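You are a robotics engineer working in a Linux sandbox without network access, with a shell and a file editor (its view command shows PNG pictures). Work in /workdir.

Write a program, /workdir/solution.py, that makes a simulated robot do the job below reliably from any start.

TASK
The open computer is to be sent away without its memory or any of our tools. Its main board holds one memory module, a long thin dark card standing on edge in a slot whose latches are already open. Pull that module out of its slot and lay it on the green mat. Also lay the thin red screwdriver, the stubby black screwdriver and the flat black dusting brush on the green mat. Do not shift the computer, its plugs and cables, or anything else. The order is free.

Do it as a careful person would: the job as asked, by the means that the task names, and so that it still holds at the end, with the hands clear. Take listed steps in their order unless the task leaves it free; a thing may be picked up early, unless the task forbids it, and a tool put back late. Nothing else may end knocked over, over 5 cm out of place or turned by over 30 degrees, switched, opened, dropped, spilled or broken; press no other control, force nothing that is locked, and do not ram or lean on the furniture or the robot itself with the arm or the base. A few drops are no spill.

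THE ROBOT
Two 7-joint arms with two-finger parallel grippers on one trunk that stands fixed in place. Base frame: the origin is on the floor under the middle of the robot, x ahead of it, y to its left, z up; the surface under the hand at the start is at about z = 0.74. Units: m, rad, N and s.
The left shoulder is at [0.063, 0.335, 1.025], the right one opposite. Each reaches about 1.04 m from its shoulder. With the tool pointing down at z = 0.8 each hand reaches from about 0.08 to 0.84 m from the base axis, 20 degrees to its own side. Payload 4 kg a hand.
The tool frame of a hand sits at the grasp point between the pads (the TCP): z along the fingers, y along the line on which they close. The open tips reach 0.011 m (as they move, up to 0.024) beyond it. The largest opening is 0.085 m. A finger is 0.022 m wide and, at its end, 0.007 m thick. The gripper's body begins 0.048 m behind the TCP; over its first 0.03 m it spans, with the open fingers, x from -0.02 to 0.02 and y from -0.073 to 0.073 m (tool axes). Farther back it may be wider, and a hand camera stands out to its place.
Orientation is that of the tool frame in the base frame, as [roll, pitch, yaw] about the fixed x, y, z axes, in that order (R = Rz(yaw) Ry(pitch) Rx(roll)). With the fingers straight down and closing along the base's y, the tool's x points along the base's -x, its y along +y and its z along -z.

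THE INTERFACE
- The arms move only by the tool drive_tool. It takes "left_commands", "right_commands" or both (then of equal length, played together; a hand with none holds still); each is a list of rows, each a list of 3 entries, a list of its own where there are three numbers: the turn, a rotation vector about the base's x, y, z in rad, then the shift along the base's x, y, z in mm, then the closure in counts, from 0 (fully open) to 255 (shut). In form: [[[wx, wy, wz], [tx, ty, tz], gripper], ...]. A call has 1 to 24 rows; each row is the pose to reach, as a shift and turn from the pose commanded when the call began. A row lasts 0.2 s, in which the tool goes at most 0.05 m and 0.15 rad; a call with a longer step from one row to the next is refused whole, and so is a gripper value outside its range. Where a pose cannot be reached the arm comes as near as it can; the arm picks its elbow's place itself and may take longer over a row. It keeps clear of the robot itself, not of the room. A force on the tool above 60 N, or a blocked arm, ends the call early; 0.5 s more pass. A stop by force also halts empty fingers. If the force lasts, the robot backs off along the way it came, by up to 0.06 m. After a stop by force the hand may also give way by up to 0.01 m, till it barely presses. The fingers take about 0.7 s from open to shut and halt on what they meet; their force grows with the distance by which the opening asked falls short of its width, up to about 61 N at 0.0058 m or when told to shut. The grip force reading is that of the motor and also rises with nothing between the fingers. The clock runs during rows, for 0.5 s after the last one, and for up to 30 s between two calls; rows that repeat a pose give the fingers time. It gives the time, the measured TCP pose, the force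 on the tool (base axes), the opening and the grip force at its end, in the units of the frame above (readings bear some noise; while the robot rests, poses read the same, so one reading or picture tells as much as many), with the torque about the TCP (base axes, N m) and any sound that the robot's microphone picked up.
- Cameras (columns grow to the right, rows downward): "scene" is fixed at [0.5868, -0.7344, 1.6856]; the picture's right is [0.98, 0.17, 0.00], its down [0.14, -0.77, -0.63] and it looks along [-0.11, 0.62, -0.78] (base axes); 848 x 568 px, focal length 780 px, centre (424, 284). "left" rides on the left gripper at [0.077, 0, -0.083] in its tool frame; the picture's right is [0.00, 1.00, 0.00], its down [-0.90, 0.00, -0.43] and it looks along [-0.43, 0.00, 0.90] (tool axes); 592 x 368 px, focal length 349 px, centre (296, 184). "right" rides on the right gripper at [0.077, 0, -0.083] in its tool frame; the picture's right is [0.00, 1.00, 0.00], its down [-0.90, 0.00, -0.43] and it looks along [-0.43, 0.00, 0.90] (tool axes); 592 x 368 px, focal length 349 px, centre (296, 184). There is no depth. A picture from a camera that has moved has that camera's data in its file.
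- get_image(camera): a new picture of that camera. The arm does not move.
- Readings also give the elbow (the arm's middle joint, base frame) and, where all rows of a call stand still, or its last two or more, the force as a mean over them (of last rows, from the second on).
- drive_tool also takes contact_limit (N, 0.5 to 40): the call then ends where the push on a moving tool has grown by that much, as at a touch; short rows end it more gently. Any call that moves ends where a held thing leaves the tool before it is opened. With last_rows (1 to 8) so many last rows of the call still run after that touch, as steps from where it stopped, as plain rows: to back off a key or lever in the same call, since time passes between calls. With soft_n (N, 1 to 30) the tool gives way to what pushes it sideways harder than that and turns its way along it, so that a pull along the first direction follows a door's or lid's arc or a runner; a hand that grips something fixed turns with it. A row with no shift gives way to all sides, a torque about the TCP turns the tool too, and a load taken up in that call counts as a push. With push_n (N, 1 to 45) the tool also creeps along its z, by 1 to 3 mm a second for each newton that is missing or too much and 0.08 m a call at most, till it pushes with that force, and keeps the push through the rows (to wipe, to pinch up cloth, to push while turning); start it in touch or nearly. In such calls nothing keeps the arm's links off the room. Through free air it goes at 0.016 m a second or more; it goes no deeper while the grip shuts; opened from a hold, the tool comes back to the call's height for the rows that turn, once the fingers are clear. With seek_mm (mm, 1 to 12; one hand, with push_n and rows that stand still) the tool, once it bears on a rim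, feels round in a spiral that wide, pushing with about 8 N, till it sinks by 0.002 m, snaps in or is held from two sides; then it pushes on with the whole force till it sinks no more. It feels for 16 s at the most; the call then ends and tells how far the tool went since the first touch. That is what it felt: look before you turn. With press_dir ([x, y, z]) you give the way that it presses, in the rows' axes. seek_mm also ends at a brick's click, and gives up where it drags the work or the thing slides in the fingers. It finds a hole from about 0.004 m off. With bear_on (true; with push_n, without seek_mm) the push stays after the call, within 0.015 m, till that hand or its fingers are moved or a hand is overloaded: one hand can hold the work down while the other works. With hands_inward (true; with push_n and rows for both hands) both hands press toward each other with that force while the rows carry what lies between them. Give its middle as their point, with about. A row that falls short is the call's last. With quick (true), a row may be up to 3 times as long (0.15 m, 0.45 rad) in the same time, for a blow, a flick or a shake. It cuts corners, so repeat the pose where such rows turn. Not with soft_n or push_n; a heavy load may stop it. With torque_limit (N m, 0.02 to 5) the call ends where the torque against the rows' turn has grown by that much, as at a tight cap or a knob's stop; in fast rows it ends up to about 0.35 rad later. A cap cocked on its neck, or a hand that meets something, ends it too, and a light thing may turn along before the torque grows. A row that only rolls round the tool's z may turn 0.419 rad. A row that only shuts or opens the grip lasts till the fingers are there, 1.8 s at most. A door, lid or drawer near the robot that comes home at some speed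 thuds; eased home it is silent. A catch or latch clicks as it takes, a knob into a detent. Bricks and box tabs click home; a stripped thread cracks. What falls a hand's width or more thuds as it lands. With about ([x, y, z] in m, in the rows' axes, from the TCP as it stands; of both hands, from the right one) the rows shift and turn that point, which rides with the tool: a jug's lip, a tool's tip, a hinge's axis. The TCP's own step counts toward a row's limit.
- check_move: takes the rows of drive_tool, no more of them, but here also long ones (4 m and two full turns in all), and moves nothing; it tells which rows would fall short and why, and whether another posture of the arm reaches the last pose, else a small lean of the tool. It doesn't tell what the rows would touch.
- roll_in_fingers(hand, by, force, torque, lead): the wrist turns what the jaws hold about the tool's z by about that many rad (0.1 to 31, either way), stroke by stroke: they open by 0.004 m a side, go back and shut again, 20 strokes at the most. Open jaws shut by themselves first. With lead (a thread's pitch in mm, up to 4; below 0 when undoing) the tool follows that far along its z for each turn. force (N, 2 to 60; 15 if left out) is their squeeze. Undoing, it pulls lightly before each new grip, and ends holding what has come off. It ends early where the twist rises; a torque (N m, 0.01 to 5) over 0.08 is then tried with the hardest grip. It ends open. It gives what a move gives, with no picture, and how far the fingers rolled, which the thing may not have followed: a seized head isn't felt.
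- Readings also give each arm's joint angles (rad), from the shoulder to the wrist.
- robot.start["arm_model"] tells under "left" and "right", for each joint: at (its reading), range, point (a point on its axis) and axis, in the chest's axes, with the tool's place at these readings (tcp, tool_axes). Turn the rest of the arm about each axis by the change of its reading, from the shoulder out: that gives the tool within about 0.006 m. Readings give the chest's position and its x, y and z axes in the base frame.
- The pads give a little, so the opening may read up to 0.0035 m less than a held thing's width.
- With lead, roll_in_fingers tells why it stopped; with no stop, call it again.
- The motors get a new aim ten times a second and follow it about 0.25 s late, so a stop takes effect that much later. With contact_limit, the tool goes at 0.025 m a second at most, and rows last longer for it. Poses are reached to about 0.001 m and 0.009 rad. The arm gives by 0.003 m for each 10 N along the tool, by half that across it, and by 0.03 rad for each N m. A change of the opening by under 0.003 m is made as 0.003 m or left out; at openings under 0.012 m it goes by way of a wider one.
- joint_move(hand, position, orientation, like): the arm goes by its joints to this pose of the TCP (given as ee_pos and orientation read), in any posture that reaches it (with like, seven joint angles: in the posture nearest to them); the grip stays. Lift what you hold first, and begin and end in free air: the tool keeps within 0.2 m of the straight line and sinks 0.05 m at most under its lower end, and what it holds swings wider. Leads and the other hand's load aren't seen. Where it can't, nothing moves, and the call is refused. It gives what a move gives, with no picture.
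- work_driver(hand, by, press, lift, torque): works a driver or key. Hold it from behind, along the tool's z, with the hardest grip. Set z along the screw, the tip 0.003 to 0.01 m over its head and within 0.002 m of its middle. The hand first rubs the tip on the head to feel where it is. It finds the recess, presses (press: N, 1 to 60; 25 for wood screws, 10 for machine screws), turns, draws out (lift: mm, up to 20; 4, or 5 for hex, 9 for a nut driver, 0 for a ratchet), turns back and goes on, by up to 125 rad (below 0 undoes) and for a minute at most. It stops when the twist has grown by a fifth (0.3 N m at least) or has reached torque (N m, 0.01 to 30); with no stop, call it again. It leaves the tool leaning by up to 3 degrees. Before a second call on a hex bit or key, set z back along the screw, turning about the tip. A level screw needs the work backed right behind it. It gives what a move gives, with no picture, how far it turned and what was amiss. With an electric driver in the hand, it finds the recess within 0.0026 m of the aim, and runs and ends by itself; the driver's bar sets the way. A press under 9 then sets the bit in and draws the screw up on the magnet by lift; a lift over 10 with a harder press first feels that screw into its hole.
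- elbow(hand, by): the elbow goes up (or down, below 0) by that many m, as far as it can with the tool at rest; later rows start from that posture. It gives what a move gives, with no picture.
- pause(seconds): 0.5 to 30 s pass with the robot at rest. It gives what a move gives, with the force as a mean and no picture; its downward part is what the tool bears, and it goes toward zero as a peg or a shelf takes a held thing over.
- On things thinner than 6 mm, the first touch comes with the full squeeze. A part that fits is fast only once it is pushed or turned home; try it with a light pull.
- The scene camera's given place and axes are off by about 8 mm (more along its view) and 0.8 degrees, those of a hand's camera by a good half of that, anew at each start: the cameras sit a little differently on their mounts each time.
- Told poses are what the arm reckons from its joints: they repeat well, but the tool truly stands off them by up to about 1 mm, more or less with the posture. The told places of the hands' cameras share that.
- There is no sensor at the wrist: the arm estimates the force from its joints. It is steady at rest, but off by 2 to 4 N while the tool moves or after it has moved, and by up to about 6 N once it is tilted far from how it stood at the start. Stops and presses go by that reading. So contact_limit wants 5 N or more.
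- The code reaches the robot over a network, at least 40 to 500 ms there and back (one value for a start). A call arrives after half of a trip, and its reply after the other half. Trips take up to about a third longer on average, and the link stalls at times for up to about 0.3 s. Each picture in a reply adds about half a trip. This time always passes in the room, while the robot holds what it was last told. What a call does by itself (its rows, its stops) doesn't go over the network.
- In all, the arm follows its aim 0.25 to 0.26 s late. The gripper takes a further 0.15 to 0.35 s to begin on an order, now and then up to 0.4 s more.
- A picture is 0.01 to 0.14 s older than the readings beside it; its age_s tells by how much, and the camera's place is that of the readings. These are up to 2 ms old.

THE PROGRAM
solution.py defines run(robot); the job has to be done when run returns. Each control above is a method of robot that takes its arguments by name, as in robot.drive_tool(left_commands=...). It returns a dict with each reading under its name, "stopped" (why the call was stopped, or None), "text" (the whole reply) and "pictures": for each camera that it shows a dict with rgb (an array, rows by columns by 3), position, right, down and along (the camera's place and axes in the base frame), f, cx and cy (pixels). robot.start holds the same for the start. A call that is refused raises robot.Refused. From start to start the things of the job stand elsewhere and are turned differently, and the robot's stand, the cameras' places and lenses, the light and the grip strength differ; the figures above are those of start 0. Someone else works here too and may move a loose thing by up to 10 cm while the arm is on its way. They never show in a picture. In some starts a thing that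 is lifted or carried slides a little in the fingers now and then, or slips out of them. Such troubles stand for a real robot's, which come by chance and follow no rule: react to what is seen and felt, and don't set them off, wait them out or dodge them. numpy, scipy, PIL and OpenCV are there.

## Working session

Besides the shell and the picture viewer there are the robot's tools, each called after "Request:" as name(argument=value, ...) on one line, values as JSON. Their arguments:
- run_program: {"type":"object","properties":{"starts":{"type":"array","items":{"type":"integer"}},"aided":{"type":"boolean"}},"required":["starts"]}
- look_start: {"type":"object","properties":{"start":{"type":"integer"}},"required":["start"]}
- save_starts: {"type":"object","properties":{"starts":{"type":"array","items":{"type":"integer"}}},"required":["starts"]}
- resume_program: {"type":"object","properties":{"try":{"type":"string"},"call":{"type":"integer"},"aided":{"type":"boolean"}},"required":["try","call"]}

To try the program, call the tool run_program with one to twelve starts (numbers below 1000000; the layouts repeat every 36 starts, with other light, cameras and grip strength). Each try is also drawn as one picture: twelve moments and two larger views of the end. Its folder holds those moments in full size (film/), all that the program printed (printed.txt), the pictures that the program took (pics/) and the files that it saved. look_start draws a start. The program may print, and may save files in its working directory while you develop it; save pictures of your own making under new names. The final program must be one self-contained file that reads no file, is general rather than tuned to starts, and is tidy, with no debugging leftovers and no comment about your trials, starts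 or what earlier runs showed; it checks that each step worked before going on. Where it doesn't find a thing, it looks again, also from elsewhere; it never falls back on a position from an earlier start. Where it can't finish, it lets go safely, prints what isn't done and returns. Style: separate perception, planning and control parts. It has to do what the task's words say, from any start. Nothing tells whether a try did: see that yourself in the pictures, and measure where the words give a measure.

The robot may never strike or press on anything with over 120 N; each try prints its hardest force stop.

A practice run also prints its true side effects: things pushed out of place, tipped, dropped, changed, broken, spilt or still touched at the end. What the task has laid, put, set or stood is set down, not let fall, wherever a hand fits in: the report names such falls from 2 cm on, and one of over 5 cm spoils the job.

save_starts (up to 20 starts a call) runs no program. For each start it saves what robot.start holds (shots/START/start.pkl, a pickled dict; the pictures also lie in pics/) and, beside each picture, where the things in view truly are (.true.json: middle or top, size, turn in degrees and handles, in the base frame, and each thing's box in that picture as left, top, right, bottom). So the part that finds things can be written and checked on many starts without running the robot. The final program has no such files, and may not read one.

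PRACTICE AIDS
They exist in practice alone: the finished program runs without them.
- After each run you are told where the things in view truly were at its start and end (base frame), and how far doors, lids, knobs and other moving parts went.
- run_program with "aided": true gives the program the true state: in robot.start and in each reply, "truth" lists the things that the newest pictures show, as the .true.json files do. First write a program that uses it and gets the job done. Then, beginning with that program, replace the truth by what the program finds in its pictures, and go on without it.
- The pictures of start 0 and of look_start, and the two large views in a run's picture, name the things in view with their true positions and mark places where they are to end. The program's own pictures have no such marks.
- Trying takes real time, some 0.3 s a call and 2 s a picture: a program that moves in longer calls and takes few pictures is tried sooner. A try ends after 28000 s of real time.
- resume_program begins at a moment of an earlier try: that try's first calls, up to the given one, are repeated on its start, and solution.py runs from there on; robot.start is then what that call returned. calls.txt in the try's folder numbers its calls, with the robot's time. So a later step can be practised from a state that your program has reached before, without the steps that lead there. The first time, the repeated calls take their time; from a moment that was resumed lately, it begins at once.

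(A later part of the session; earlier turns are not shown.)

```bash
cd /workdir && cat src/30_find.py src/40_plan.py
```

```text
# ======================================================================
# Perception: finding the things
# ======================================================================

Sighting = namedtuple("Sighting", "score pose")


def ranked(sightings):
    return sorted(sightings, key=lambda sighting: -sighting.score)


def area_around(point, radius):
    return tuple((middle - radius, middle + radius) for middle in point[:2])


def place_stencil(grid, levels, maps_at, spots, weights, turns, count):
    """The level poses at which weighted spots gather the most from some kinds of maps, the best first.

    Spots are complex numbers x + iy.  For each kind, maps_at gives a stack of maps, one for each level asked;
    weights has the spots' weights, and turns how often these go round in the complex plane as the stencil does.
    """
    radius = int(np.abs(spots).max() / grid.cell + 1)
    size = [fft.next_fast_len(n + radius) for n in grid.shape]
    best, best_z, best_yaw = np.zeros((3,) + grid.shape, np.float32)
    for some in np.array_split(levels, 1 + len(levels) * best.size // 600_000):
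        spectra = fft.fft2(np.asarray(maps_at(grid, some), np.complex64), size)
        for yaw in np.linspace(0, 2 * np.pi, 4 * radius, endpoint=False):
            spin = np.exp(1j * yaw)
            cells = np.round(spots * spin / grid.cell)
            product = 0
            for spectrum, weight, times in zip(spectra, weights, turns):
                stencil = np.zeros(size, np.complex64)
                np.add.at(stencil, (cells.imag.astype(int), cells.real.astype(int)), weight * spin ** times)
                product += spectrum * fft.fft2(stencil).conj()
            gathered = fft.ifft2(product).real[:, :grid.shape[0], :grid.shape[1]]
            most = gathered.max(axis=0)
            better = most > best
            best[better], best_z[better], best_yaw[better] = most[better], some[gathered[:, better].argmax(axis=0)], yaw
    rows, columns = np.nonzero((best == ndimage.maximum_filter(best, 9)) & (best > 0.05))
    return [Sighting(best[cell], Pose(grid.points(*cell, best_z[cell]), turn(best_yaw[cell] * UP)))
            for cell in sorted(zip(rows, columns), key=lambda cell: -best[cell])[:count]]


def edge_terms(view, shade, points, ahead, aside):
    """The direction of an edge at each point and its doubled direction, which is the same from either side.

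    Both are complex numbers in the axes of the two steps, and near size 1 as the edge gets distinct.
    """
    first, second = (sample(shade, view.project(points + step)) - sample(shade, view.project(points - step))
                     for step in (ahead, aside))
    contrasts = np.moveaxis(first + 1j * second, -1, 0)
    size = np.sqrt(sum(np.abs(contrasts) ** 2)) + 1e-6
    return np.array([contrasts[0], sum(contrasts ** 2) / size]) / (size + 1)


class Outline:
    """Finds a lying thing by the borders of its patches in one or more views."""

    def __init__(self, shape, views):
        self.shape, self.views = shape, views
        self.shades = [np.minimum(view.tone() @ shape.tints.T, shape.lightest) for view in views]
        self.spots, self.normals, darkness = map(np.concatenate, zip(*map(self.border, shape.patches)))
        doubled = self.normals ** 2
        grain = np.average(doubled.real, weights=1.001 - np.abs(darkness))  # taken out, or any stripes would fit
        self.weights = np.array([darkness, (1 - np.abs(darkness)) * (1 - grain / doubled) / (1 - grain ** 2)])
        along, across = self.spots.real, self.spots.imag
        self.depths = shape.half_thickness(along)
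        if shape.round:
            self.depths = np.sqrt(np.maximum(self.depths ** 2 - across ** 2, 0))
            self.tapers = (self.depths < 0.0005) * self.normals.real / (self.normals.imag + 1e-9)
        self.on_top = shape.holds(np.column_stack([along, across, 0 * along]), -0.0005) & (not shape.round)

    def border(self, patch):
        """Spots round a patch and their outward directions, as complex numbers, and the patch's darkness."""
        along = np.linspace(patch.start, patch.end, 200) / 1000
        near, far = (along + 1j * side * self.shape.half_width(along) for side in patch.sides)
        loop = np.concatenate([near, far[::-1], near[:1]])
        way = np.concatenate([[0], np.cumsum(np.abs(np.diff(loop)))])
        marks = np.arange(0.001, way[-1] - 0.001, 0.0025)
        tangents = np.interp(marks + 0.0005, way, loop) - np.interp(marks - 0.0005, way, loop)
        return np.interp(marks, way, loop), -1j * tangents / np.abs(tangents), np.full(len(marks), patch.darkness)

    def edges(self, view, positions, axes):
        """The borders as a view sees them in each of several poses: points, outward and sideways directions."""
        along, across, through = np.moveaxis(axes[:, None], -1, 0)
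        if self.shape.round:
            sight = (positions - view.position)[:, None]
            across = unit(np.cross(along, sight))
            through = np.cross(along, across)
            grazing = self.spots.imag + self.tapers * ((sight * along).sum(axis=-1) + self.spots.real)
            lean = np.clip(-grazing / (sight * through).sum(axis=-1), -0.85, 0.85)[..., None]
            across = np.sqrt(1 - lean ** 2) * across + lean * through
        offsets, outward, sideways = (flat.real[:, None] * along + flat.imag[:, None] * across
                                      for flat in (self.spots, self.normals, 1j * self.normals))
        points = positions[:, None] + offsets
        upper = self.on_top | (((points - view.position) * outward).sum(axis=-1) > 0)
        return points + np.where(upper, self.depths, -self.depths)[..., None] * through, outward, sideways

    def scores(self, positions, axes, gap):
        """For each pose, how well the views show its borders, up to 1."""
        total, seen = np.zeros((2, len(positions), len(self.spots)))
        probes = Pose(positions[0], axes[0]).out(self.shape.body(0.015))
        for view, shade in zip(self.views, self.shades):
            if view.sees(probes).any():
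                points, outward, sideways = self.edges(view, positions, axes)
                step = max(gap, norm(positions[0] - view.position) / view.f)
                terms = edge_terms(view, shade, points, step * outward, step * sideways)
                visible = view.sees(points)
                total += visible * (terms * self.weights[:, None].conj()).real.sum(axis=0)
                seen += visible
        return (total / np.maximum(seen, min(len(self.views), 2.5))).mean(axis=1)

    def score(self, pose):
        return self.scores(pose.position[None], pose.axes[None], 0.0012)[0]

    def refine(self, pose, free=(1, 1, 1, 1, 1, 1)):
        """The best fit near a pose; free tells which of x, y, depth, heading, slope and roll may change."""
        swing, roll = 1 / np.abs(self.spots).max(), 0 if self.shape.round else 50
        sight = unit(sum(unit(pose.position - view.position) * (0.01 + view.sees(pose.position)) for view in self.views))
        shifts = np.array([(1, 0, 0), (0, 1, 0), sight])
        random = np.random.default_rng(0)
        for flat, deep in np.geomspace((0.003, 0.005), (0.0001, 0.0008), 20):
            steps = random.normal(size=(24, 6)) * (flat, flat, deep, flat * swing, deep * swing, deep * roll) * free
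            steps = np.concatenate([np.zeros((1, 6)), steps, -steps])
            hinges = np.array([UP, unit(np.cross(UP, pose.axes[:, 0])), pose.axes[:, 0]])

            def moved(by):
                return Pose(pose.position + by[..., :3] @ shifts, turn(by[..., 3:] @ hinges) @ pose.axes)

            positions, axes = moved(steps)
            off_level = np.minimum(np.abs(axes[:, 2, :2]), 0.2).sum(axis=1)
            scores = self.scores(positions, axes, max(flat, 0.001)) - 0.15 * off_level
            pose = moved(steps[np.argsort(-scores)[:5]].mean(axis=0))
        return Sighting(self.score(pose), pose)

    def confirms(self, pose):
        """Whether the thing lies in this pose, going by the part of it that the first view can see."""
        fit = self.refine(pose, free=(1, 1, 0, 1, 0, 0))
        visible = self.views[0].sees(self.edges(self.views[0], pose.position[None], pose.axes[None])[0]).mean()
        shift = pose.into(fit.pose.position)
        return visible < 0.2 or (fit.score > 0.35 * visible and abs(shift[0]) < 0.008 and abs(shift[1]) < 0.004)

    def edge_maps(self, grid, levels):
        """Both edge terms over a grid at each level, averaged over the views."""
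        total = np.zeros((len(levels),) + grid.shape + (4,), np.float32)
        seen = np.zeros(total.shape[:3], np.float32)
        for view, shade in zip(self.views, self.shades):
            points = view.at_height(np.indices(view.size).T, levels.mean())
            terms = edge_terms(view, cv2.GaussianBlur(shade, (0, 0), 1.2), points, *grid.cell * np.eye(3)[:2])
            parts = cv2.merge([*terms.real, *terms.imag])
            for k, z in enumerate(levels):
                visible = grid.rectify(view, view.clear * (view.hidden_below < z), z)
                cv2.accumulate(grid.rectify(view, parts, z), total[k], visible)
                seen[k] += visible
        return np.moveaxis(total[..., :2] + 1j * total[..., 2:], -1, 0) / np.maximum(seen, 3)

    def search(self, area, count=8):
        """The likeliest places of the thing in an area, the best first; a flat thing may lean to either side."""
        levels = np.arange(BENCH_Z + self.shape.thickness / 2, TOP_Z - 0.015, 0.007)
        weights = self.weights * [self.normals, self.normals ** 2] / len(self.spots)
        starts = []
        for rolls in [(0,)] if self.shape.round else [(0,), (-0.8, 0.8)]:
            spots = self.spots.real + 1j * np.cos(rolls[0]) * self.spots.imag
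            rough = place_stencil(Grid(area, 0.003), levels, self.edge_maps, spots, weights, (1, 2), count // len(rolls))
            starts += [Pose(pose.position, pose.axes @ turn((roll, 0, 0))) for _, pose in rough for roll in rolls]
        return ranked(map(self.refine, starts))


def standing_modules(cloud, views, area, count=6):
    """Memory modules on edge, the likeliest first: thin level ridges a little above the bench."""
    def tops_at(grid, levels):
        tops = np.zeros(grid.shape)
        np.maximum.at(tops, grid.cells(cloud), cloud[:, 2])
        return [[np.abs(tops - z) < 0.003 for z in levels]]

    levels = np.arange(BENCH_Z + 0.039, BENCH_Z + 0.08, 0.003)
    line = np.linspace(*MODULE.stations, 45)
    spots = np.concatenate([line, line + 0.009j, line - 0.009j])
    weights = np.repeat([1, -0.6, -0.6], len(line)) / len(line)
    rough = place_stencil(Grid(area, 0.003), levels, tops_at, spots, [weights], [0], count)
    return ranked(fit_module(cloud, views, found.pose) for found in rough)


def fit_module(cloud, views, edge):
    """A standing module from a rough pose of its top edge, which cloud and pictures both have to bear out."""
    cloud = cloud[norm(cloud - edge.position, axis=1) < 0.15]
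    for _ in range(2):
        ridge = fit_ridge(cloud, edge)
        clarity, edge = fit_light_line(views, ridge.pose)
    upright = edge.axes @ turn((np.pi / 2, 0, 0))
    return Sighting((clarity * ridge.score) ** 2, Pose(edge.position - MODULE.half_widths[0] * UP, upright))


def fit_ridge(cloud, edge):
    """Draw a level edge onto a row of points near it; the score tells how well the row has the module's length."""
    def fits(offset, slope):
        on_line = np.abs(across - offset - slope * along) < 0.003
        filled = np.minimum(np.histogram(along[on_line], bins)[0] / 6, 1)
        return ndimage.correlate1d(filled, np.repeat([-0.04, 1 / 67, -0.04], [6, 67, 6]), mode="constant")

    bins, score = np.arange(-0.12, 0.12, 0.002), 0.0
    for _ in range(2):
        points = edge.into(cloud)
        along, across, up = points[(np.abs(points[:, 1:]) < (0.012, 0.004)).all(axis=1)].T
        offset, slope = max(itertools.product(np.linspace(-0.005, 0.005, 7), np.linspace(-0.05, 0.05, 5)),
                            key=lambda line: fits(*line).max())
        middle = bins[fits(offset, slope).argmax()] + 0.001
        row = (np.abs(across - offset - slope * along) < 0.004) & (np.abs(along - middle) < MODULE.stations[-1])
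        if row.sum() > 30:
            slope, offset = np.polyfit(along[row], across[row], 1)
            score = fits(offset, slope).max()
            edge = Pose(edge.out(np.array([middle, offset + slope * middle, np.median(up[row])])),
                        edge.axes @ turn(slope * UP))
    return Sighting(score, edge)


def fit_light_line(views, edge):
    """Shift and turn an edge onto the fine light or blue-green line that the views show along it."""
    stations = np.linspace(*MODULE.stations, 100)
    offsets, slopes, along = np.meshgrid(np.arange(-0.009, 0.009, 0.00025), np.linspace(-0.04, 0.04, 17), stations,
                                         indexing="ij")
    points = edge.out(np.stack([along, offsets + slopes * along, 0 * along], axis=-1))
    seen = np.array([view.sees(edge.position + stations[:, None] * edge.axes[:, 0]) for view in views])
    shares = seen / np.maximum(seen.sum(axis=0), 3)
    strips = sum(share[:, None] * sample(view.tone(), view.project(points)) for view, share in zip(views, shares))
    strips = strips @ np.transpose([(0.33, 0.33, 0.33), (-1, 1, 1)])
    lighter = np.maximum(strips[8:-8] - np.maximum(strips[:-16], strips[16:]), 0).max(axis=-1)
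    scores = (lighter / (lighter + 0.01)).mean(axis=-1)
    best = np.unravel_index(scores.argmax(), scores.shape) + (0,)
    return Sighting(scores.max(), Pose(edge.position + offsets[8:-8][best] * edge.axes[:, 1],
                                       edge.axes @ turn(slopes[best] * UP)))


class Bench:
    """All that the cameras have found out: the relief, the mat and where the things were last seen."""
    SURE, LIKELY, WORTH_A_LOOK = 0.45, 0.4, 0.3

    def __init__(self):
        self.relief, self.mat = Relief(), Mat()
        self.first_views = []
        self.first_seen, self.last_seen = {}, {}

    def note(self, shape, pose):
        self.first_seen.setdefault(shape, pose)
        self.last_seen[shape] = pose

    def find(self, shape, views, area, least):
        """Poses in which the views show the thing with at least this score, the likeliest first."""
        found = standing_modules(self.relief.cloud, views, area) if shape is MODULE else []
        if shape is not MODULE or shape in self.first_seen:
            found += [one for one in Outline(shape, views).search(area) if not self.is_other(shape, one)]
        return [one.pose for one in ranked(found) if one.score > least]

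    def is_other(self, shape, sighting):
        """Whether a sighting is another of the things, or a look-alike that has lain there all along."""
        score, pose = sighting
        body = pose.out(shape.body())
        if any(other.holds(place.into(body), 0.004).mean() > 0.4
               for other, place in self.last_seen.items() if other is not shape):
< truncated lines 260-261 >
...    elsewhere = norm(pose.position - self.first_seen.get(shape, pose).position) > 0.02
        return elsewhere and Outline(shape, self.first_views).score(pose) > 0.6 * score


# ======================================================================
# Planning
# ======================================================================

Grasp = namedtuple("Grasp", "cost pose thing pitch width opening depth by_faces")
Plan = namedtuple("Plan", "cost side grasp release laid carry_z")
LAY_OVER = np.radians(45)
HOVER_Z = TOP_Z + 0.045
FARTHEST_VIEW = 0.72


def heading_and_lean(axes):
    """Tool axes split into the heading of an upright hand and the rotation vector that leans it."""
    lean = unit(np.cross(-UP, axes[:, 2])) * np.arccos(np.clip(-axes[2, 2], -1, 1))
    return bearing(turn(-lean) @ axes[:, 0]), lean


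class Reach:
    """What an arm can do with its elbow up."""
    LONGEST, SHORTEST, WRIST_BEND, WRIST_TWIST = 0.718, 0.29, 1.95, np.radians(145)

    def __init__(self, shoulder):
        self.shoulder = shoulder

    def joints(self, positions, axes):
        """The places of the elbow and the wrist."""
        wrist = positions - WRIST_TO_TCP * axes[:, 2]
        span = norm(wrist - self.shoulder, axis=-1, keepdims=True)
        out = (wrist - self.shoulder) / span
        along = np.minimum((span ** 2 + UPPER_ARM ** 2 - FOREARM ** 2) / (2 * span), UPPER_ARM)
        rise = unit(UP - out * out[..., 2:]) * np.sqrt(UPPER_ARM ** 2 - along ** 2)
        return self.shoulder + out * along + rise, wrist

    def twist(self, positions, axes):
        """The hand's heading against the arm's: it cannot pass half a turn."""
        return wrap(heading_and_lean(axes)[0] - bearing(self.joints(positions, axes)[1] - self.shoulder))

    def bend(self, positions, axes):
        """The angle between the forearm and the hand."""
        elbow, wrist = self.joints(positions, axes)
        return np.arccos(np.clip(unit(wrist - elbow) @ axes[:, 2], -1, 1))

    def allows(self, positions, axes):
        wrist = self.joints(positions, axes)[1]
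        span = norm(wrist - self.shoulder, axis=-1)
        return ((span < self.LONGEST) & (span > self.SHORTEST) & (wrist[..., 0] > self.shoulder[0] + 0.12)
                & (self.bend(positions, axes) < self.WRIST_BEND) & (np.abs(self.twist(positions, axes)) < self.WRIST_TWIST))

    def within(self, pose):
        """The pose, drawn in level if it lies beyond the arm's length and righted if the wrist would bend too far."""
        heading, lean = heading_and_lean(pose.axes)
        for share in np.linspace(1, 0, 11):
            eased = Pose(pose.position, turn(share * lean) @ hand_axes(heading))
            if self.bend(*eased) < self.WRIST_BEND + 0.05:
                break
        out = self.joints(*eased)[1] - self.shoulder
        excess = norm(out[:2]) - np.sqrt(max((self.LONGEST + 0.006) ** 2 - out[2] ** 2, 0))
        return eased.shifted(-max(excess, 0) * level(bearing(out)))

    def between(self, start, goal, step):
        """Poses along a straight line, turning the way that the wrist allows."""
        (heading, lean), (goal_heading, goal_lean) = heading_and_lean(start.axes), heading_and_lean(goal.axes)
        twist = self.twist(*goal) - self.twist(*start)
        swing = twist + wrap(goal_heading - heading - twist)
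        count = max(norm(goal.position - start.position) / step, (abs(swing) + norm(goal_lean - lean)) / 0.13)
        return [Pose(start.position + t * (goal.position - start.position),
                     turn(lean + t * (goal_lean - lean)) @ hand_axes(heading + t * swing))
                for t in np.linspace(0, 1, int(count) + 2)[1:]]


def viewpoint(camera_position, axes):
    return Pose(camera_position - axes @ CAMERA_AT, axes)


def survey_poses(outward):
    """Hand poses that overlook one half of the bench, turned in many ways so that they calibrate the camera."""
    spots = [(0.36, 0.30, 1.27, -80, 15), (0.46, 0.34, 1.26, -40, 25), (0.58, 0.30, 1.24, 0, 20),
             (0.64, 0.33, 1.24, -10, 38), (0.62, 0.18, 1.22, 0, 30), (0.62, 0.08, 1.23, -5, 40),
             (0.55, 0.08, 1.27, -20, 20), (0.42, 0.04, 1.28, -10, 10), (0.35, 0.08, 1.26, -60, 20),
             (0.36, 0.16, 1.22, 70, 25), (0.50, 0.20, 1.15, 40, 10)]
    return [viewpoint(np.array([x, outward * y, z]), hand_axes(outward * np.radians(heading), np.radians(pitch)))
            for x, y, z, heading, pitch in spots]


def inspection(reach, heights, target, distance, swing):
    """A cost and four hand poses for stereo of a target, as squarely above it as the arm and the relief allow."""
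    heading = bearing(target - reach.shoulder) + swing
    height = max(distance, HOVER_Z + 0.095 - target[2])
    square = 0.12 * height * np.array([(-1, -1, 0), (1, -1, 0), (1, 1, 0), (-1, 1, 0)])
    middles = np.array(list(itertools.product(np.arange(-0.4, 0.3, 0.02), np.arange(-0.3, 0.31, 0.02), [height])))
    sights = middles[:, None] + square
    rays = target + sights[:, :, None] * np.arange(0.045, 0.2, 0.005)[:, None] / height
    blocked = (ndimage.maximum_filter(heights, 9)[Relief.GRID.cells(rays)] > rays[..., 2]).any(axis=2)
    costs = norm(middles[:, :2], axis=1) + 0.07 * blocked.sum(axis=1)
    for k, pitch in itertools.product(np.argsort(costs), np.radians((20, 28))):
        lean = unit(np.cross(UP, middles[k])) * np.arctan2(norm(middles[k, :2]), height)
        positions, axes = viewpoint(target + sights[k], turn(lean) @ hand_axes(heading, pitch))
        if target[0] + middles[k, 0] < FARTHEST_VIEW and reach.allows(positions, axes).all():
            return costs[k], [Pose(position, axes) for position in positions]
    return np.inf, []


@functools.lru_cache(maxsize=None)
def hand_points(opening, width):
    """Points on the hand's surface, close together on the fingertips and where they sweep to shut on this width."""
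    tip = tip_reach(opening)
    swept = [((-0.011, 0.011), sorted((side * width, side * opening)), (tip - 0.01, tip)) for side in (-0.5, 0.5)]
    points = []
    for box in finger_boxes(opening) + swept + HAND_BOXES:
        spacing = 0.003 if box[2][1] > 0 else 0.007 if box[2][0] > -0.1 else 0.012
        ticks = [np.linspace(low, high, int((high - low) / spacing) + 2) for low, high in box]
        block = np.stack(np.meshgrid(*ticks, indexing="ij"), axis=-1)
        skin = np.zeros(block.shape[:3], bool)
        skin[:, :, -1] = skin[[0, -1], ::2, ::2] = skin[::2, [0, -1], ::2] = True
        points.append(block[skin])
    return np.concatenate(points)


def seated(shape, thing):
    """Whether the thing stands upright in a slot rather than lies loose."""
    return shape is MODULE and abs(thing.axes[2, 1]) > 0.98


def grasp_options(shape, thing):
    """All ways to put the fingers round a thing; the plainer one is, the less it costs."""
    along = thing.axes[:, 0]
    rolls, grips = np.radians(range(-45, 46, 15)), shape.grips
    if seated(shape, thing):
        rolls, grips = [0], grips[np.abs(grips[:, 0]) < shape.stations[-1] - 0.011]
    pitches = np.radians(range(-45, 46, 5))
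    pitching = turn(np.outer(pitches, (0, 1, 0)))
    for x, roll, (station, breadth) in itertools.product((along, -along), rolls, grips):
        y = unit(np.cross(x, UP))
        square = np.column_stack([x, y, np.cross(x, y)]) @ turn((roll, 0, 0))
        shares = np.eye(2) if shape.round else np.abs(square[:, 1:].T @ thing.axes[:, 1:])
        width, height = np.round(shares @ (breadth, shape.thickness), 4)
        by_faces = shares[0, 1] > shares[0, 0]
        depth = min(height, 0.015 if by_faces else 0.028)
        awkward = 40 * abs(station - grips[0, 0]) + 10 * shares.min()
        slacks = ((0.007, 0.0), (0.013, 0.6)) if by_faces else ((0.018, 0.0), (0.009, 0.6), (0.004, 3.0))
        for pitch, axes in zip(pitches, square @ pitching):
            lean = np.arccos(min(-axes[2, 2], 1))
            tips = thing.position + station * along + (depth - height / 2 - 0.011 * abs(np.sin(pitch))) * square[:, 2]
            pose = Pose(tips - axes[:, 2] * tip_reach(width), axes)
            for slack, tightness in slacks if lean < np.radians(55) else ():
                yield Grasp(awkward + tightness + 3 * abs(pitch) + 2 * lean,
                            pose, thing, pitch, width, round(width + slack, 3), depth, by_faces)


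def likeness(first, second):
    """How alike two poses of the hand are, from 0 to 1."""
    return np.exp(-(norm(first.position - second.position) / 0.02) ** 2 - (norm(first.axes - second.axes) / 0.8) ** 2)


class Planner:
    """Chooses grasps, places and ways from the relief and the mat as they are known now."""

    def __init__(self, bench, reaches):
        self.reaches = reaches
        self.grid = bench.relief.GRID
        self.heights = bench.relief.heights()
        solid = bench.relief.solid_heights()
        core = np.where(solid > WIRES_Z, solid, ndimage.grey_opening(solid, 9))
        self.layers = [ndimage.minimum_filter(core, 3), ndimage.maximum_filter(self.heights, 3)]
        self.layers += [ndimage.maximum_filter(solid, size) for size in (1, 3, 7)]
        self.under_arm = ndimage.maximum_filter(self.heights, 45)
        self.mat, self.room = bench.mat, bench.mat.room()
        self.spare = np.clip(self.mat.margin(self.grid.points(*np.indices(self.grid.shape), 0)) + 0.022, 0, self.room)

    def crowding(self, points):
        """A cost for how many of these points lie in or close beside the relief, and for how deep in it they go."""
        cells = self.grid.cells(points)
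        core, *depths = (heights[cells] - points[..., 2] for heights in self.layers)
        count = sum(weight * np.clip((depth - 0.003) / 0.005, 0, 1).sum(axis=-1)
                    for weight, depth in zip((0.001, 0.02, 0.005, 0.001), depths))
        return 10 * np.log1p(count) + 500 * np.maximum(np.partition(core, -4)[..., -4] - 0.008, 0)

    def arm_fits(self, side, positions, axes):
        reach = self.reaches[side]
        elbow, wrist = reach.joints(positions, axes)
        links = np.stack([elbow + t * (wrist - elbow) for t in np.linspace(0, 1, 5)])
        clear = (links[..., 2] - self.under_arm[self.grid.cells(links)] > 0.075).all(axis=0)
        return reach.allows(positions, axes) & clear

    def top_near(self, start, goal, radius):
        """The height of the highest thing within a radius of a straight way."""
        rows, columns = self.grid.cells(np.array([start, goal]))
        way = np.zeros(self.grid.shape, np.uint8)
        cv2.line(way, (columns[0], rows[0]), (columns[1], rows[1]), 1, int(2 * radius / self.grid.cell))
        return float(self.heights[way > 0].max())

    def grasps(self, shape, thing, failed):
        """Ways to take the thing, the best first; crowded ones and those like a failed one count as worse."""
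        rated = []
        for number, grasp in enumerate(sorted(grasp_options(shape, thing), key=lambda option: option.cost)):
            while rated and rated[0][0] < grasp.cost:
                yield heapq.heappop(rated)[2]
            cost = (grasp.cost + self.crowding(grasp.pose.out(hand_points(grasp.opening, grasp.width)))
                    + sum((1.5 + 0.4 * old.cost) * likeness(old.pose, grasp.pose) for old in failed))
            heapq.heappush(rated, (cost, number, grasp._replace(cost=cost)))
        yield from (grasp for _, _, grasp in sorted(rated))

    def release(self, side, shape, grasp):
        """The best place on the mat for a thing held so: cost, the hand's pose and the thing's; or None."""
        rows, columns = np.nonzero(self.spare[::4, ::4] > 0.012)
        spots = self.grid.points(4 * rows, 4 * columns, Mat.TOP)
        held = grasp.pose.into(grasp.thing.out(shape.body(0.008)))
        middle = grasp.pose.into(grasp.thing.position)
        hand = hand_points(grasp.opening, grasp.width)[::5]
        reach, other = sorted(self.reaches.values(), key=lambda one: one is not self.reaches[side])
        best = None
        for heading, roll in itertools.product(np.radians(np.arange(-180, 180, 15)),
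                                               (LAY_OVER, -LAY_OVER) if grasp.by_faces else (0.0,)):
            axes = hand_axes(heading, grasp.pitch, roll)
            offset = -(axes @ middle) * (1, 1, 0) - (held @ axes[2]).min() * UP
            positions = spots + offset
            fits = self.arm_fits(side, positions, axes) & reach.allows(positions + 0.08 * UP, axes)
            if not fits.any():
                continue
            flat = turn(bearing(axes @ grasp.pose.axes.T @ grasp.thing.axes[:, 0]) * UP)
            around = offset + hand @ axes.T
            footprint = np.concatenate([shape.body(0.008) @ flat.T, around[around[:, 2] < 0.02]])
            body = spots[fits, None] + footprint[:len(held)]
            room = self.room[self.grid.cells(body)].min(axis=1)
            finger_room = self.room[self.grid.cells(spots[fits, None] + footprint)].min(axis=1)
            cost = (80 * np.maximum(0.022 - room, 0) + 60 * np.maximum(0.012 - finger_room, 0) + 1e3 * (room < 0.007)
                    + 80 * np.maximum(-self.mat.margin(body).min(axis=1), 0)
                    + 20 * self.spare[self.grid.cells(body)].mean(axis=1)
                    + 5 * self.crowding(spots[fits, None] + around)
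                    + 0.15 * np.abs(reach.twist(positions[fits], axes) - reach.twist(*grasp.pose))
                    + 2 * norm(spots[fits] - reach.shoulder, axis=1) - 2 * norm(spots[fits] - other.shoulder, axis=1))
            k = cost.argmin()
            if cost[k] < 20 and (best is None or cost[k] < best[0]):
                best = (cost[k], Pose(positions[fits][k], axes), Pose(spots[fits][k] + shape.thickness / 2 * UP, flat))
        return best

    def plan(self, shape, thing, handicaps, failed, limit):
        """The best way to bring the thing to the mat, or None; handicaps names the arms and their extra costs."""
        best, tried = None, set()
        for grasp in self.grasps(shape, thing, failed):
            if grasp.cost > limit or (best and len(tried) > 11):
                break
            ends = np.array([grasp.pose.position, grasp.pose.at_height(HOVER_Z - 0.01).position])
            for side, handicap in handicaps.items():
                kind = (side, grasp.pitch, grasp.pose.axes[:, 0] @ thing.axes[:, 0] > 0)
                if kind in tried or grasp.cost + handicap > limit or not self.arm_fits(side, ends, grasp.pose.axes).all():
                    continue
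                tried.add(kind)
                release = self.release(side, shape, grasp)
                if release and (best is None or grasp.cost + handicap + release[0] < best.cost):
                    carry_z = self.top_near(grasp.pose.position, release[1].position, 0.13) + 0.085
                    best = Plan(grasp.cost + handicap + release[0], side, grasp, *release[1:], carry_z)
                    limit = min(limit, best.cost + 0.6)
        return best
```

```bash
cd /workdir && cat src/50_arm.py src/60_job.py
```

```text
# ======================================================================
# Control: one arm
# ======================================================================

GENTLE, FIRM = 6, 20


class Setback(Exception):
    """A step has not worked out."""


class Arm:
    """Moves one arm, works its gripper and takes its camera's pictures."""

    def __init__(self, robot, side):
        self.robot, self.side = robot, side
        self.reading = robot.start
        self.aim = self.pose
        self.closure = self.counts(self.opening)
        self.mount = np.zeros(6)
        shoulder = np.array(robot.start["arm_model"][side]["point"][1]) + robot.start["chest position"]
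        self.reach = Reach(shoulder)
        self.outward = np.sign(shoulder[1])
        self.rest = Pose(np.array([0.33, 0.55 * self.outward, 1.12]), hand_axes(0.6 * self.outward))

    def read(self, name):
        return np.array(self.reading[f"{self.side}_{name}"], float)

    @property
    def pose(self):
        return Pose(self.read("ee_pos"), Rotation.from_euler("xyz", self.read("orientation")).as_matrix())

    @property
    def opening(self):
        return float(self.read("opening"))

    @property
    def holding(self):
        return self.closure == self.counts(0) and self.opening > 0.0008

    @staticmethod
    def counts(opening):
        return int(np.clip(round(255 * (1 - opening / FULL_OPENING)), 0, 255))

    def drive(self, poses, **options):
        """Play poses as rows; returns why the robot stopped short, or None."""
        for first in range(0, len(poses), 24):
            part = poses[first:first + 24]
            rows = [[Rotation.from_matrix(pose.axes @ self.aim.axes.T).as_rotvec().tolist(),
                     (1000 * (pose.position - self.aim.position)).tolist(), self.closure] for pose in part]
            self.reading = self.robot.drive_tool(**{f"{self.side}_commands": rows}, **options)
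            self.aim = part[-1]
            relaxed = norm(self.read("ft_force")) < 7
            if self.reading["stopped"] or (relaxed and norm(self.pose.position - self.aim.position) > 0.01):
                self.aim = self.pose
                return self.reading["stopped"] or "the arm fell short"
            if relaxed:
                drift = Rotation.from_matrix(self.pose.axes @ self.aim.axes.T).as_rotvec()
                self.aim = Pose(0.6 * self.aim.position + 0.4 * self.pose.position, turn(0.4 * drift) @ self.aim.axes)
        return None

    def way(self, goals, step):
        goals = [self.reach.within(goal) for goal in goals]
        return [pose for start, goal in zip([self.aim] + goals, goals) for pose in self.reach.between(start, goal, step)]

    def move(self, *goals, step=0.04):
        stopped = self.drive(self.way(goals, step))
        if stopped and not self.reading["stopped"] and self.aim.position[2] > goals[-1].position[2] - 0.03:
            stopped = self.drive(self.way(goals[-1:], step))
        if stopped:
            raise Setback(stopped)

    def travel(self, goal):
        """Go to a pose in free air, rising above everything on the bench first."""
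        self.move(*([self.aim.at_height(HOVER_Z)] if self.aim.position[2] < HOVER_Z - 0.015 else []), goal)

    def touch(self, goal, force=GENTLE):
        """Go slowly towards a pose; True if something was met on the way."""
        return self.drive(self.way([goal], 0.004), contact_limit=force) is not None

    def set_opening(self, opening):
        if self.counts(opening) != self.closure:
            self.closure = self.counts(opening)
            self.drive([self.aim] * 2)

    def raise_elbow(self):
        sag = self.reach.joints(*self.pose)[0][2] - self.read("elbow")[2]
        if sag > 0.02:
            with suppress(self.robot.Refused):
                self.reading = self.robot.elbow(hand=self.side, by=float(sag))

    def unfold(self):
        """Go to the resting pose by the joints, into the plain posture with the elbow up."""
        position, axes = self.rest
        swing, twist = bearing(position - self.reach.shoulder), self.reach.twist(position, axes)
        like = [float(-self.outward * swing), 0.1, 0.0, 1.5, 0.0, 1.5, float(-self.outward * twist)]
        try:
            self.reading = self.robot.joint_move(hand=self.side, position=position.tolist(), like=like,
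                                                 orientation=Rotation.from_matrix(axes).as_euler("xyz").tolist())
            self.aim = self.pose
        except self.robot.Refused:
            self.travel(self.rest)

    def withdraw(self):
        """Rise clear of the bench and go to rest."""
        self.move(self.aim.at_height(max(self.aim.position[2], HOVER_Z + 0.05)), step=0.02)
        self.unfold()

    def look(self):
        return View(self.robot.get_image(camera=self.side)["pictures"][self.side], self.opening, self.mount)

    def look_from(self, poses):
        views = []
        for pose in poses:
            self.travel(pose)
            self.set_opening(FULL_OPENING)
            views.append(self.look())
        return views


# ======================================================================
# Control: picking up and laying down
# ======================================================================

def take(arm, shape, grasp, wary):
    """Go down round the thing, grip it and draw it up a little; when wary, see on the way that it is still there."""
    def check():
        if wary and loose and not Outline(shape, [arm.look()]).confirms(grasp.thing):
            raise Setback("it is no longer seen where it was")

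    loose = not seated(shape, grasp.thing)
    arm.travel(grasp.pose.at_height(HOVER_Z))
    arm.set_opening(grasp.opening)
    arm.raise_elbow()
    if arm.touch(grasp.pose.shifted(0.045 * UP), force=10):
        raise Setback("the hand met something on its way down")
    check()
    to_the_ground = 0.0 if shape.round or grasp.by_faces else 0.005
    past_wires = float(np.clip(2 * grasp.cost, GENTLE, FIRM)) if loose else GENTLE
    if arm.touch(grasp.pose.shifted(-to_the_ground * UP), force=past_wires):
        arm.move(arm.aim.shifted((0.0005 + tip_reach(grasp.width) - tip_reach(grasp.opening)) * UP))
    if arm.pose.position[2] > grasp.pose.position[2] + max(0.006, 0.6 * grasp.depth):
        raise Setback("the hand met something on its way down")
    check()
    arm.set_opening(0)
    widths = (grasp.width,) if shape.round else (grasp.width, shape.thickness, shape.grips[0, 1])
    if not (arm.holding and any(abs(arm.opening - width) < 0.002 + 0.2 * width for width in widths)):
        found = arm.opening
        arm.set_opening(grasp.opening)
        raise Setback(f"the fingers shut to {1000 * found:.0f} mm")
    if not loose:
        arm.move(arm.aim.shifted(0.03 * UP), step=0.003)
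    elif arm.touch(arm.aim.shifted(0.03 * UP), force=15) and arm.holding:
        raise Setback("it is caught on something")


def carry(arm, plan):
    """Bring the thing over its place."""
    def move(goal, step):
        if not arm.holding:
            raise Setback("it has slipped out of the fingers")
        arm.move(goal, step=step)

    move(arm.aim.at_height(plan.carry_z), 0.02)
    move(plan.release.at_height(plan.carry_z), 0.025)
    arm.raise_elbow()
    move(plan.release.shifted(0.04 * UP), 0.025)


def set_down(arm, floor, grasp):
    """Lower the hand towards a pose till the thing rests, let go and draw back."""
    arm.touch(floor)
    if not arm.holding:
        raise Setback("it has slipped out of the fingers")
    arm.set_opening(arm.opening + (0.009 if grasp.by_faces else grasp.opening - grasp.width))
    closing = arm.aim.axes[:, 1]
    if grasp.by_faces and abs(closing[2]) > 0.3:
        from_under_it = -np.sign(closing[2]) * level(bearing(closing))
        arm.move(arm.aim.shifted(0.025 * from_under_it + 0.002 * UP), step=0.003)
    arm.move(arm.aim.shifted(0.04 * UP), step=0.01)


# ======================================================================
# Control: the job
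# ======================================================================

Round = namedtuple("Round", "least_score most_cost")


class Job:
    """Works through the things with one arm at a time, while the other rests at the side."""
    THINGS = (BRUSH, STUBBY, RED, MODULE)
    # Faint sightings and tight spots wait for a later round, when the other things are out of the way.
    ROUNDS = (Round(Bench.SURE, 17), Round(Bench.LIKELY, 30), Round(Bench.LIKELY, 40))
    ATTEMPTS = 6
    CLOSE, FAR = 0.21, 0.38

    def __init__(self, robot):
        self.arms = {side: Arm(robot, side) for side in ("left", "right")}
        self.setbacks = (Setback, robot.Refused)
        self.arm = None
        self.bench = Bench()
        self.laid, self.done = set(), set()
        self.failed = {shape: [] for shape in self.THINGS}

    def use(self, arm):
        if self.arm not in (None, arm):
            self.arm.travel(self.arm.rest)
        self.arm = arm
        return arm

    def survey(self):
        """Look over the whole bench with each hand; this also calibrates their cameras."""
        everything = []
        for arm in self.arms.values():
            views = self.use(arm).look_from(survey_poses(arm.outward))
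            if not arm.mount.any():
                mount = calibrate_mount(views)
                if mount is None:
                    raise Setback(f"the {arm.side} camera shows too little to be calibrated")
                arm.mount = mount
                for view in views:
                    view.set_mount(mount)
            everything += views
        self.bench.relief.update(everything, 0.004)
        self.bench.mat.update(everything)
        self.bench.first_views = self.bench.first_views or everything
        return everything

    def inspect(self, target, distance, swing=0.0):
        """Stereo views of a target; the other arm takes them only if it gets a clearly better look."""
        heights = self.bench.relief.heights()
        options = {arm: inspection(arm.reach, heights, target, distance, swing) for arm in self.arms.values()}
        arm = min(options, key=lambda arm: options[arm][0] + 0.05 * (arm is not self.arm))
        views = self.use(arm).look_from(options[arm][1])
        if views:
            self.bench.relief.update(views, 0.012 * distance)
            if self.bench.mat.lies_under(target) and self.bench.mat.lies_under(views[0].position):
                self.bench.mat.update(views)
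        return views

    def look_for(self, shape, spot, distance, least, swing=0.0):
        views = self.inspect(spot, distance, swing)
        return self.bench.find(shape, views, area_around(spot, 0.8 * distance), least) if views else []

    def leads(self, shape, hint):
        """Spots where the thing may lie; looks farther afield as they run out."""
        def anywhere(views):
            return self.bench.find(shape, views, BENCH_AREA, Bench.WORTH_A_LOOK)

        if hint is None:
            yield from (pose.position for pose in anywhere(self.bench.first_views or self.survey())[:3])
        else:
            yield hint
            yield from (pose.position for pose in self.look_for(shape, hint, self.FAR, Bench.WORTH_A_LOOK, 0.8)[:2])
        yield from (pose.position for pose in anywhere(self.survey())[:4])

    def locate(self, shape, hint, least):
        """The thing's pose from a close look centred on it."""
        for spot in self.leads(shape, hint):
            found = self.look_for(shape, spot, self.CLOSE, least)
            if found and norm(found[0].position - spot) > 0.03:
                found = self.look_for(shape, found[0].position, self.CLOSE, least)
            if found:
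                self.bench.note(shape, found[0])
                return found[0]
        raise Setback("it is nowhere to be seen")

    def bring(self, shape, plan, wary):
        """Carry out a plan; returns where to look for the thing afterwards."""
        arm, grasp = self.arm, plan.grasp
        self.laid.discard(shape)
        try:
            take(arm, shape, grasp, wary)
            carry(arm, plan)
            set_down(arm, plan.release.shifted(-0.02 * UP), grasp)
            self.laid.add(shape)
            return plan.laid.position
        except self.setbacks as setback:
            print(f"{shape.name}: {setback}")
            self.failed[shape].append(grasp)
            if arm.holding:
                set_down(arm, arm.aim.at_height(BENCH_Z), grasp)
            return self.bench.relief.ground(arm.pose.out(grasp.pose.into(grasp.thing.position)))

    def fetch(self, shape, limits):
        """Bring one thing to the mat, again if need be, till it has been set down there and is seen lying well."""
        hint = self.bench.last_seen[shape].position if shape in self.bench.last_seen else None
        tried_at, changed_hands = np.zeros(3), False
        for attempt in itertools.count():
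            thing = self.locate(shape, hint, limits.least_score)
            if shape in self.laid and self.bench.mat.bears(shape, thing):
                self.bench.mat.cover(shape, thing)
                return
            if attempt == self.ATTEMPTS:
                raise Setback("several attempts have failed")
            self.bench.relief.remove(shape, thing)
            planner = Planner(self.bench, {side: arm.reach for side, arm in self.arms.items()})
            handicaps = {side: (arm is not self.arm) * (5 if changed_hands else 0.5) for side, arm in self.arms.items()}
            plan = planner.plan(shape, thing, handicaps, self.failed[shape], limits.most_cost)
            if plan is None:
                raise Setback("no safe way to bring it to the mat has been found")
            changed_hands = plan.side != self.arm.side
            self.use(self.arms[plan.side])
            if changed_hands:
                hint = thing.position
            else:
                hint = self.bring(shape, plan, wary=norm(thing.position - tried_at) > 0.003)
                tried_at = thing.position

    def review(self):
        """Look at the mat once more and take back what no longer lies as it was laid."""
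        places = {shape: self.bench.last_seen[shape] for shape in self.done}
        views = self.inspect(np.mean([pose.position for pose in places.values()], axis=0), self.FAR)
        self.done = {shape for shape, pose in places.items()
                     if views and Outline(shape, views).refine(pose).score > Bench.SURE}

    @contextmanager
    def trying(self, step):
        """Report a step that fails, and get the arm clear for the next one."""
        try:
            yield
        except self.setbacks as setback:
            print(f"{step}: {setback}")
            if self.arm:
                self.arm.withdraw()

    def work(self):
        for arm in self.arms.values():
            arm.unfold()
        for limits in self.ROUNDS:
            due = [shape for shape in self.THINGS if shape not in self.done]
            for shape in due:
                with self.trying(shape.name):
                    self.fetch(shape, limits)
                    self.done.add(shape)
            if limits is not self.ROUNDS[-1] and self.done.intersection(due):
                with self.trying("last look at the mat"):
                    self.review()
        self.use(None)


def run(robot):
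    job = Job(robot)
    try:
        job.work()
    except job.setbacks as setback:
        print(f"Stopped: {setback}")
    for shape in job.THINGS:
        print(f"The {shape.name} lies on the mat." if shape in job.done else
              f"NOT DONE: the {shape.name} has not been laid on the mat and seen there.")
```

```bash
cd /workdir && sed -n 256,264p src/30_find.py; cat dev/mk; echo ----; cat dev/lb dev/ll dev/lg; echo ----; cat dev/spy.py; echo ----; cat dev/slip.py; ls runs | tail -30
```

```text
        score, pose = sighting
        body = pose.out(shape.body())
        if any(other.holds(place.into(body), 0.004).mean() > 0.4
               for other, place in self.last_seen.items() if other is not shape):
            return True
        elsewhere = norm(pose.position - self.first_seen.get(shape, pose).position) > 0.02
        return elsewhere and Outline(shape, self.first_views).score(pose) > 0.6 * score


#!/bin/bash
cd /workdir
case $1 in
 final) cat src/*.py > solution.py;;
 res) cat src/*.py dev/spy.py dev/resume.py > solution.py;;
 spy) cat src/*.py dev/spy.py > solution.py;;
 *) cat src/*.py dev/spy.py > solution.py; echo "DROP=($1,)" >> solution.py; cat dev/slip.py >> solution.py;;
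esac
python -c "import solution"
----
#!/bin/bash
# briefest log: from the first loss on
awk '/TEST DROP|left the tool/{on=1} !on{next} /TRUTH/{sub(/ *TRUTH [a-z ]*/,"TRUE "); print} /^located/{sub(/located [a-z ]*/,"seen "); l=$0} /^plan/{p=$0} /^-- pick/{print l; print "  "p} /^plan None/{print l; print} /^  [0-9].*(stopped|hand\))/{sub(/ q \[[^]]*\]/,""); sub(/ stopped.*/,""); sub(/^ *[0-9.]* drive/,"     "); print} /^>>/{if($0!~/met something/)print substr($0,1,70)}' /workdir/runs/$1/log.txt
#!/bin/bash
grep -v "^  pic" /workdir/runs/$1/log.txt | sed 's/ q \[[^]]*\]//' | cut -c1-${2:-170}
#!/bin/bash
# brief log
grep -v "^  pic\|^  [0-9]" /workdir/runs/$1/log.txt | cut -c1-${2:-170}
----


# ---- development wrapper: logs calls and saves pictures
import pickle, time, traceback
class Spy:
    def __init__(s,r): s.r=r; s.start=r.start; s.Refused=r.Refused; s.pics=[]; s.last=r.start; s.truth={t['name']:t for t in r.start.get('truth',[])}; s.log=open('log.txt','w'); s.tag=''
    def say(s,*a): print(*a,file=s.log); s.log.flush()
    def __getattr__(s,n):
        def f(**k):
            try: r=getattr(s.r,n)(**k)
            except s.Refused as e: s.say('REFUSED',n,e); raise
            if n=='get_image':
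                c=k['camera']; p=dict(r['pictures'][c]); p['cam']=c; p['opening']=s.last.get(c+'_opening'); p['truth']=r.get('truth'); p['tag']=s.tag
                p['rgb']=cv2.imencode('.png',p['rgb'])[1]; s.pics.append(p); s.say('  pic',len(s.pics)-1,c)
                for t in r.get('truth') or []:
                    o=s.truth.get(t['name'])
                    if any(w in t['name'] for w in('four giga','screwdriver','brush')) and (o is None or norm(np.array(o['centre'])-t['centre'])>0.0015 or abs(o['tilt']-t['tilt'])>1): s.say('    TRUTH',t['name'],t['centre'],t['yaw'],t['tilt'],t['foot_top_z'])
                    s.truth[t['name']]=t
            elif n!='check_move':
                s.last=r; h=k.get('hand') or ('left' if 'left_commands' in k else 'right')
                ex={a:b for a,b in r.items() if not a.startswith(('left_','right_','chest','stopped')) and 'joints allow' not in a and a not in('text','time','truth','pictures')}
                s.say(' ',r['time'],n[:5],h[0],r[h+'_ee_pos'],'F',r[h+'_ft_force'],'op',r[h+'_opening'],r[h+'_gripper_force'],'q',np.round(r[h+'_joint angles'],1).tolist(),{a:b for a,b in k.items() if a in('contact_limit','by','push_n','soft_n')} or '',(r['stopped'] or '')[:70],ex or '')
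            return r
        return f
def _fmt(p): return f"{p.position.round(4).tolist()} yaw {np.degrees(bearing(p.axes[:,0])):.0f} sl {np.degrees(np.arcsin(p.axes[2,0])):.0f} r {np.degrees(np.arcsin(p.axes[2,1]*0.99999)):.0f}"
def _wrap(owner,name,before=None,after=None):
    f=getattr(owner,name) if owner else globals()[name]
    def g(*a,**k):
        if before: before(*a,**k)
        r=f(*a,**k)
        if after: after(r,*a,**k)
        return r
    setattr(owner,name,g) if owner else globals().__setitem__(name,g)
def _tag(t): SPY.tag=t; SPY.say('--',t)
_wrap(Job,'survey',lambda j:_tag('resurvey' if j.bench.first_views else 'survey'),lambda r,j:SPY.say('mounts',[(1000*a.mount).round(1).tolist() for a in j.arms.values()],'mat',j.bench.mat.middle.round(3),round(j.bench.mat.radius,3)))
_wrap(Job,'fetch',lambda j,s,*a:SPY.say('=====',s.name))
_wrap(Job,'review',lambda j:_tag('review'),lambda r,j:SPY.say('reviewed',len(j.done)))
_wrap(Job,'look_for',lambda j,s,p,d,*a:_tag(('close ' if d<0.3 else 'far ')+s.name))
_wrap(Outline,'search',None,lambda r,o,*a:SPY.say('search',' | '.join(f'{x.score:.2f} {_fmt(x.pose)}' for x in r[:3])))
_wrap(Outline,'confirms',None,lambda r,o,p:SPY.say('confirms',r,round(o.score(p),2)))
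_wrap(None,'standing_modules',None,lambda r,*a:SPY.say('standing',' | '.join(f'{x.score:.2f} {_fmt(x.pose)}' for x in r[:3])))
_wrap(Bench,'note',lambda b,s,p:SPY.say('located',s.name,_fmt(p)))
def _gfmt(P,t,g):
    hp=hand_points(g.opening,g.width); pts=g.pose.out(hp); d=P.layers[0][P.grid.cells(pts)]-pts[:,2]; k=np.argsort(d)[-4]; i=lambda v,m=1000:','.join(str(round(m*x)) for x in v)
    return f"cost {g.cost:.1f} crowd {P.crowding(pts):.1f} deep {1000*d[k]:.0f}@{i(hp[k])} at {i(t.into(g.pose.position))} z{g.pose.position[2]:.3f} Z {i(g.pose.axes[:,2],100)} Y {i(g.pose.axes[:,1],100)} op {i([g.opening,g.width])}{' F' if g.by_faces else ''}"
def _planned(p,pl,s,t,*a):
    line='plan '+(f'{p.side[0]} {p.cost:.1f} {_gfmt(pl,t,p.grasp)}' if p else 'None'); SPY.say(line)
    with open('plans.pk','ab') as f: pickle.dump(dict(shape=s.name,thing=tuple(t),pic=len(SPY.pics)-1,line=line,heights=pl.heights,mat=pl.mat.__dict__,cloud=None),f)
_wrap(Planner,'plan',None,_planned)
_wrap(None,'take',lambda a,s,*x:_tag('pick '+s.name))
_wrap(None,'carry',lambda *x:SPY.say('-- carry'))
_wrap(None,'set_down',lambda *x:SPY.say('-- set down'))
_run=run
def run(robot):
    global print, SPY
    SPY=s=Spy(robot); _p=__builtins__['print'] if isinstance(__builtins__,dict) else __builtins__.print
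    def print(*a,**k):
        _p(*a,**k)
        if 'file' not in k: _p('>>',*a,file=s.log)
    t=time.process_time()
    try: _run(s)
    finally: pickle.dump(s.pics,open('pics.pkl','wb')); s.say('cpu',time.process_time()-t)
----

# ---- development experiment: open the fingers once during each thing's first carry
_carry=carry; _dropped=set(); _shape=[None]; Job.ROUNDS=(Round(0.42,35),); Job.ATTEMPTS=8; Job.THINGS=DROP
_wrap(Job,'fetch',lambda j,s,*a:_shape.__setitem__(0,s))
def carry(a,plan):
    s=_shape[0]; robot=a.robot
    if s in _dropped or s not in DROP: return _carry(a,plan)
    _dropped.add(s); rng=np.random.default_rng(int(robot.start['pictures']['scene']['rgb'].sum())+len(_dropped))
    u=rng.random(); early,mid={MODULE:(0.2,0.7),RED:(0.2,0.5),STUBBY:(0.1,0.3),BRUSH:(0.05,0.15)}[s]
    if u>early: a.move(a.aim.at_height(plan.carry_z if u>mid else rng.uniform(a.aim.position[2],plan.carry_z)),step=0.02)
    if u>mid:
        w=a.way([plan.release.at_height(plan.carry_z)],0.025); n=1+int(len(w)*rng.uniform(0,0.9)); w=w[:n+3]; c=a.closure; a.closure=a.counts(a.opening+0.012)
        rows=[[Rotation.from_matrix(p.axes@a.aim.axes.T).as_rotvec().tolist(),(1000*(p.position-a.aim.position)).tolist(),c if i<n-1 else a.closure] for i,p in enumerate(w)][:24]
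        a.reading=robot.drive_tool(**{a.side+'_commands':rows}); a.aim=a.pose; a.drive([a.aim]*2)
    else: a.set_opening(a.opening+0.012)
    a.set_opening(0)
    raise Setback('TEST DROP')
011_start88
011_start89
011_start90
011_start91
012_start108
013_start88
014_start91
015_start88
016_start88
017_start111
017_start112
017_start113
017_start114
017_start115
017_start116
017_start117
017_start118
017_start119
017_start120
018_start120
019_start121
019_start122
019_start123
019_start124
019_start125
019_start126
019_start127
019_start144
019_start145
019_start146
```

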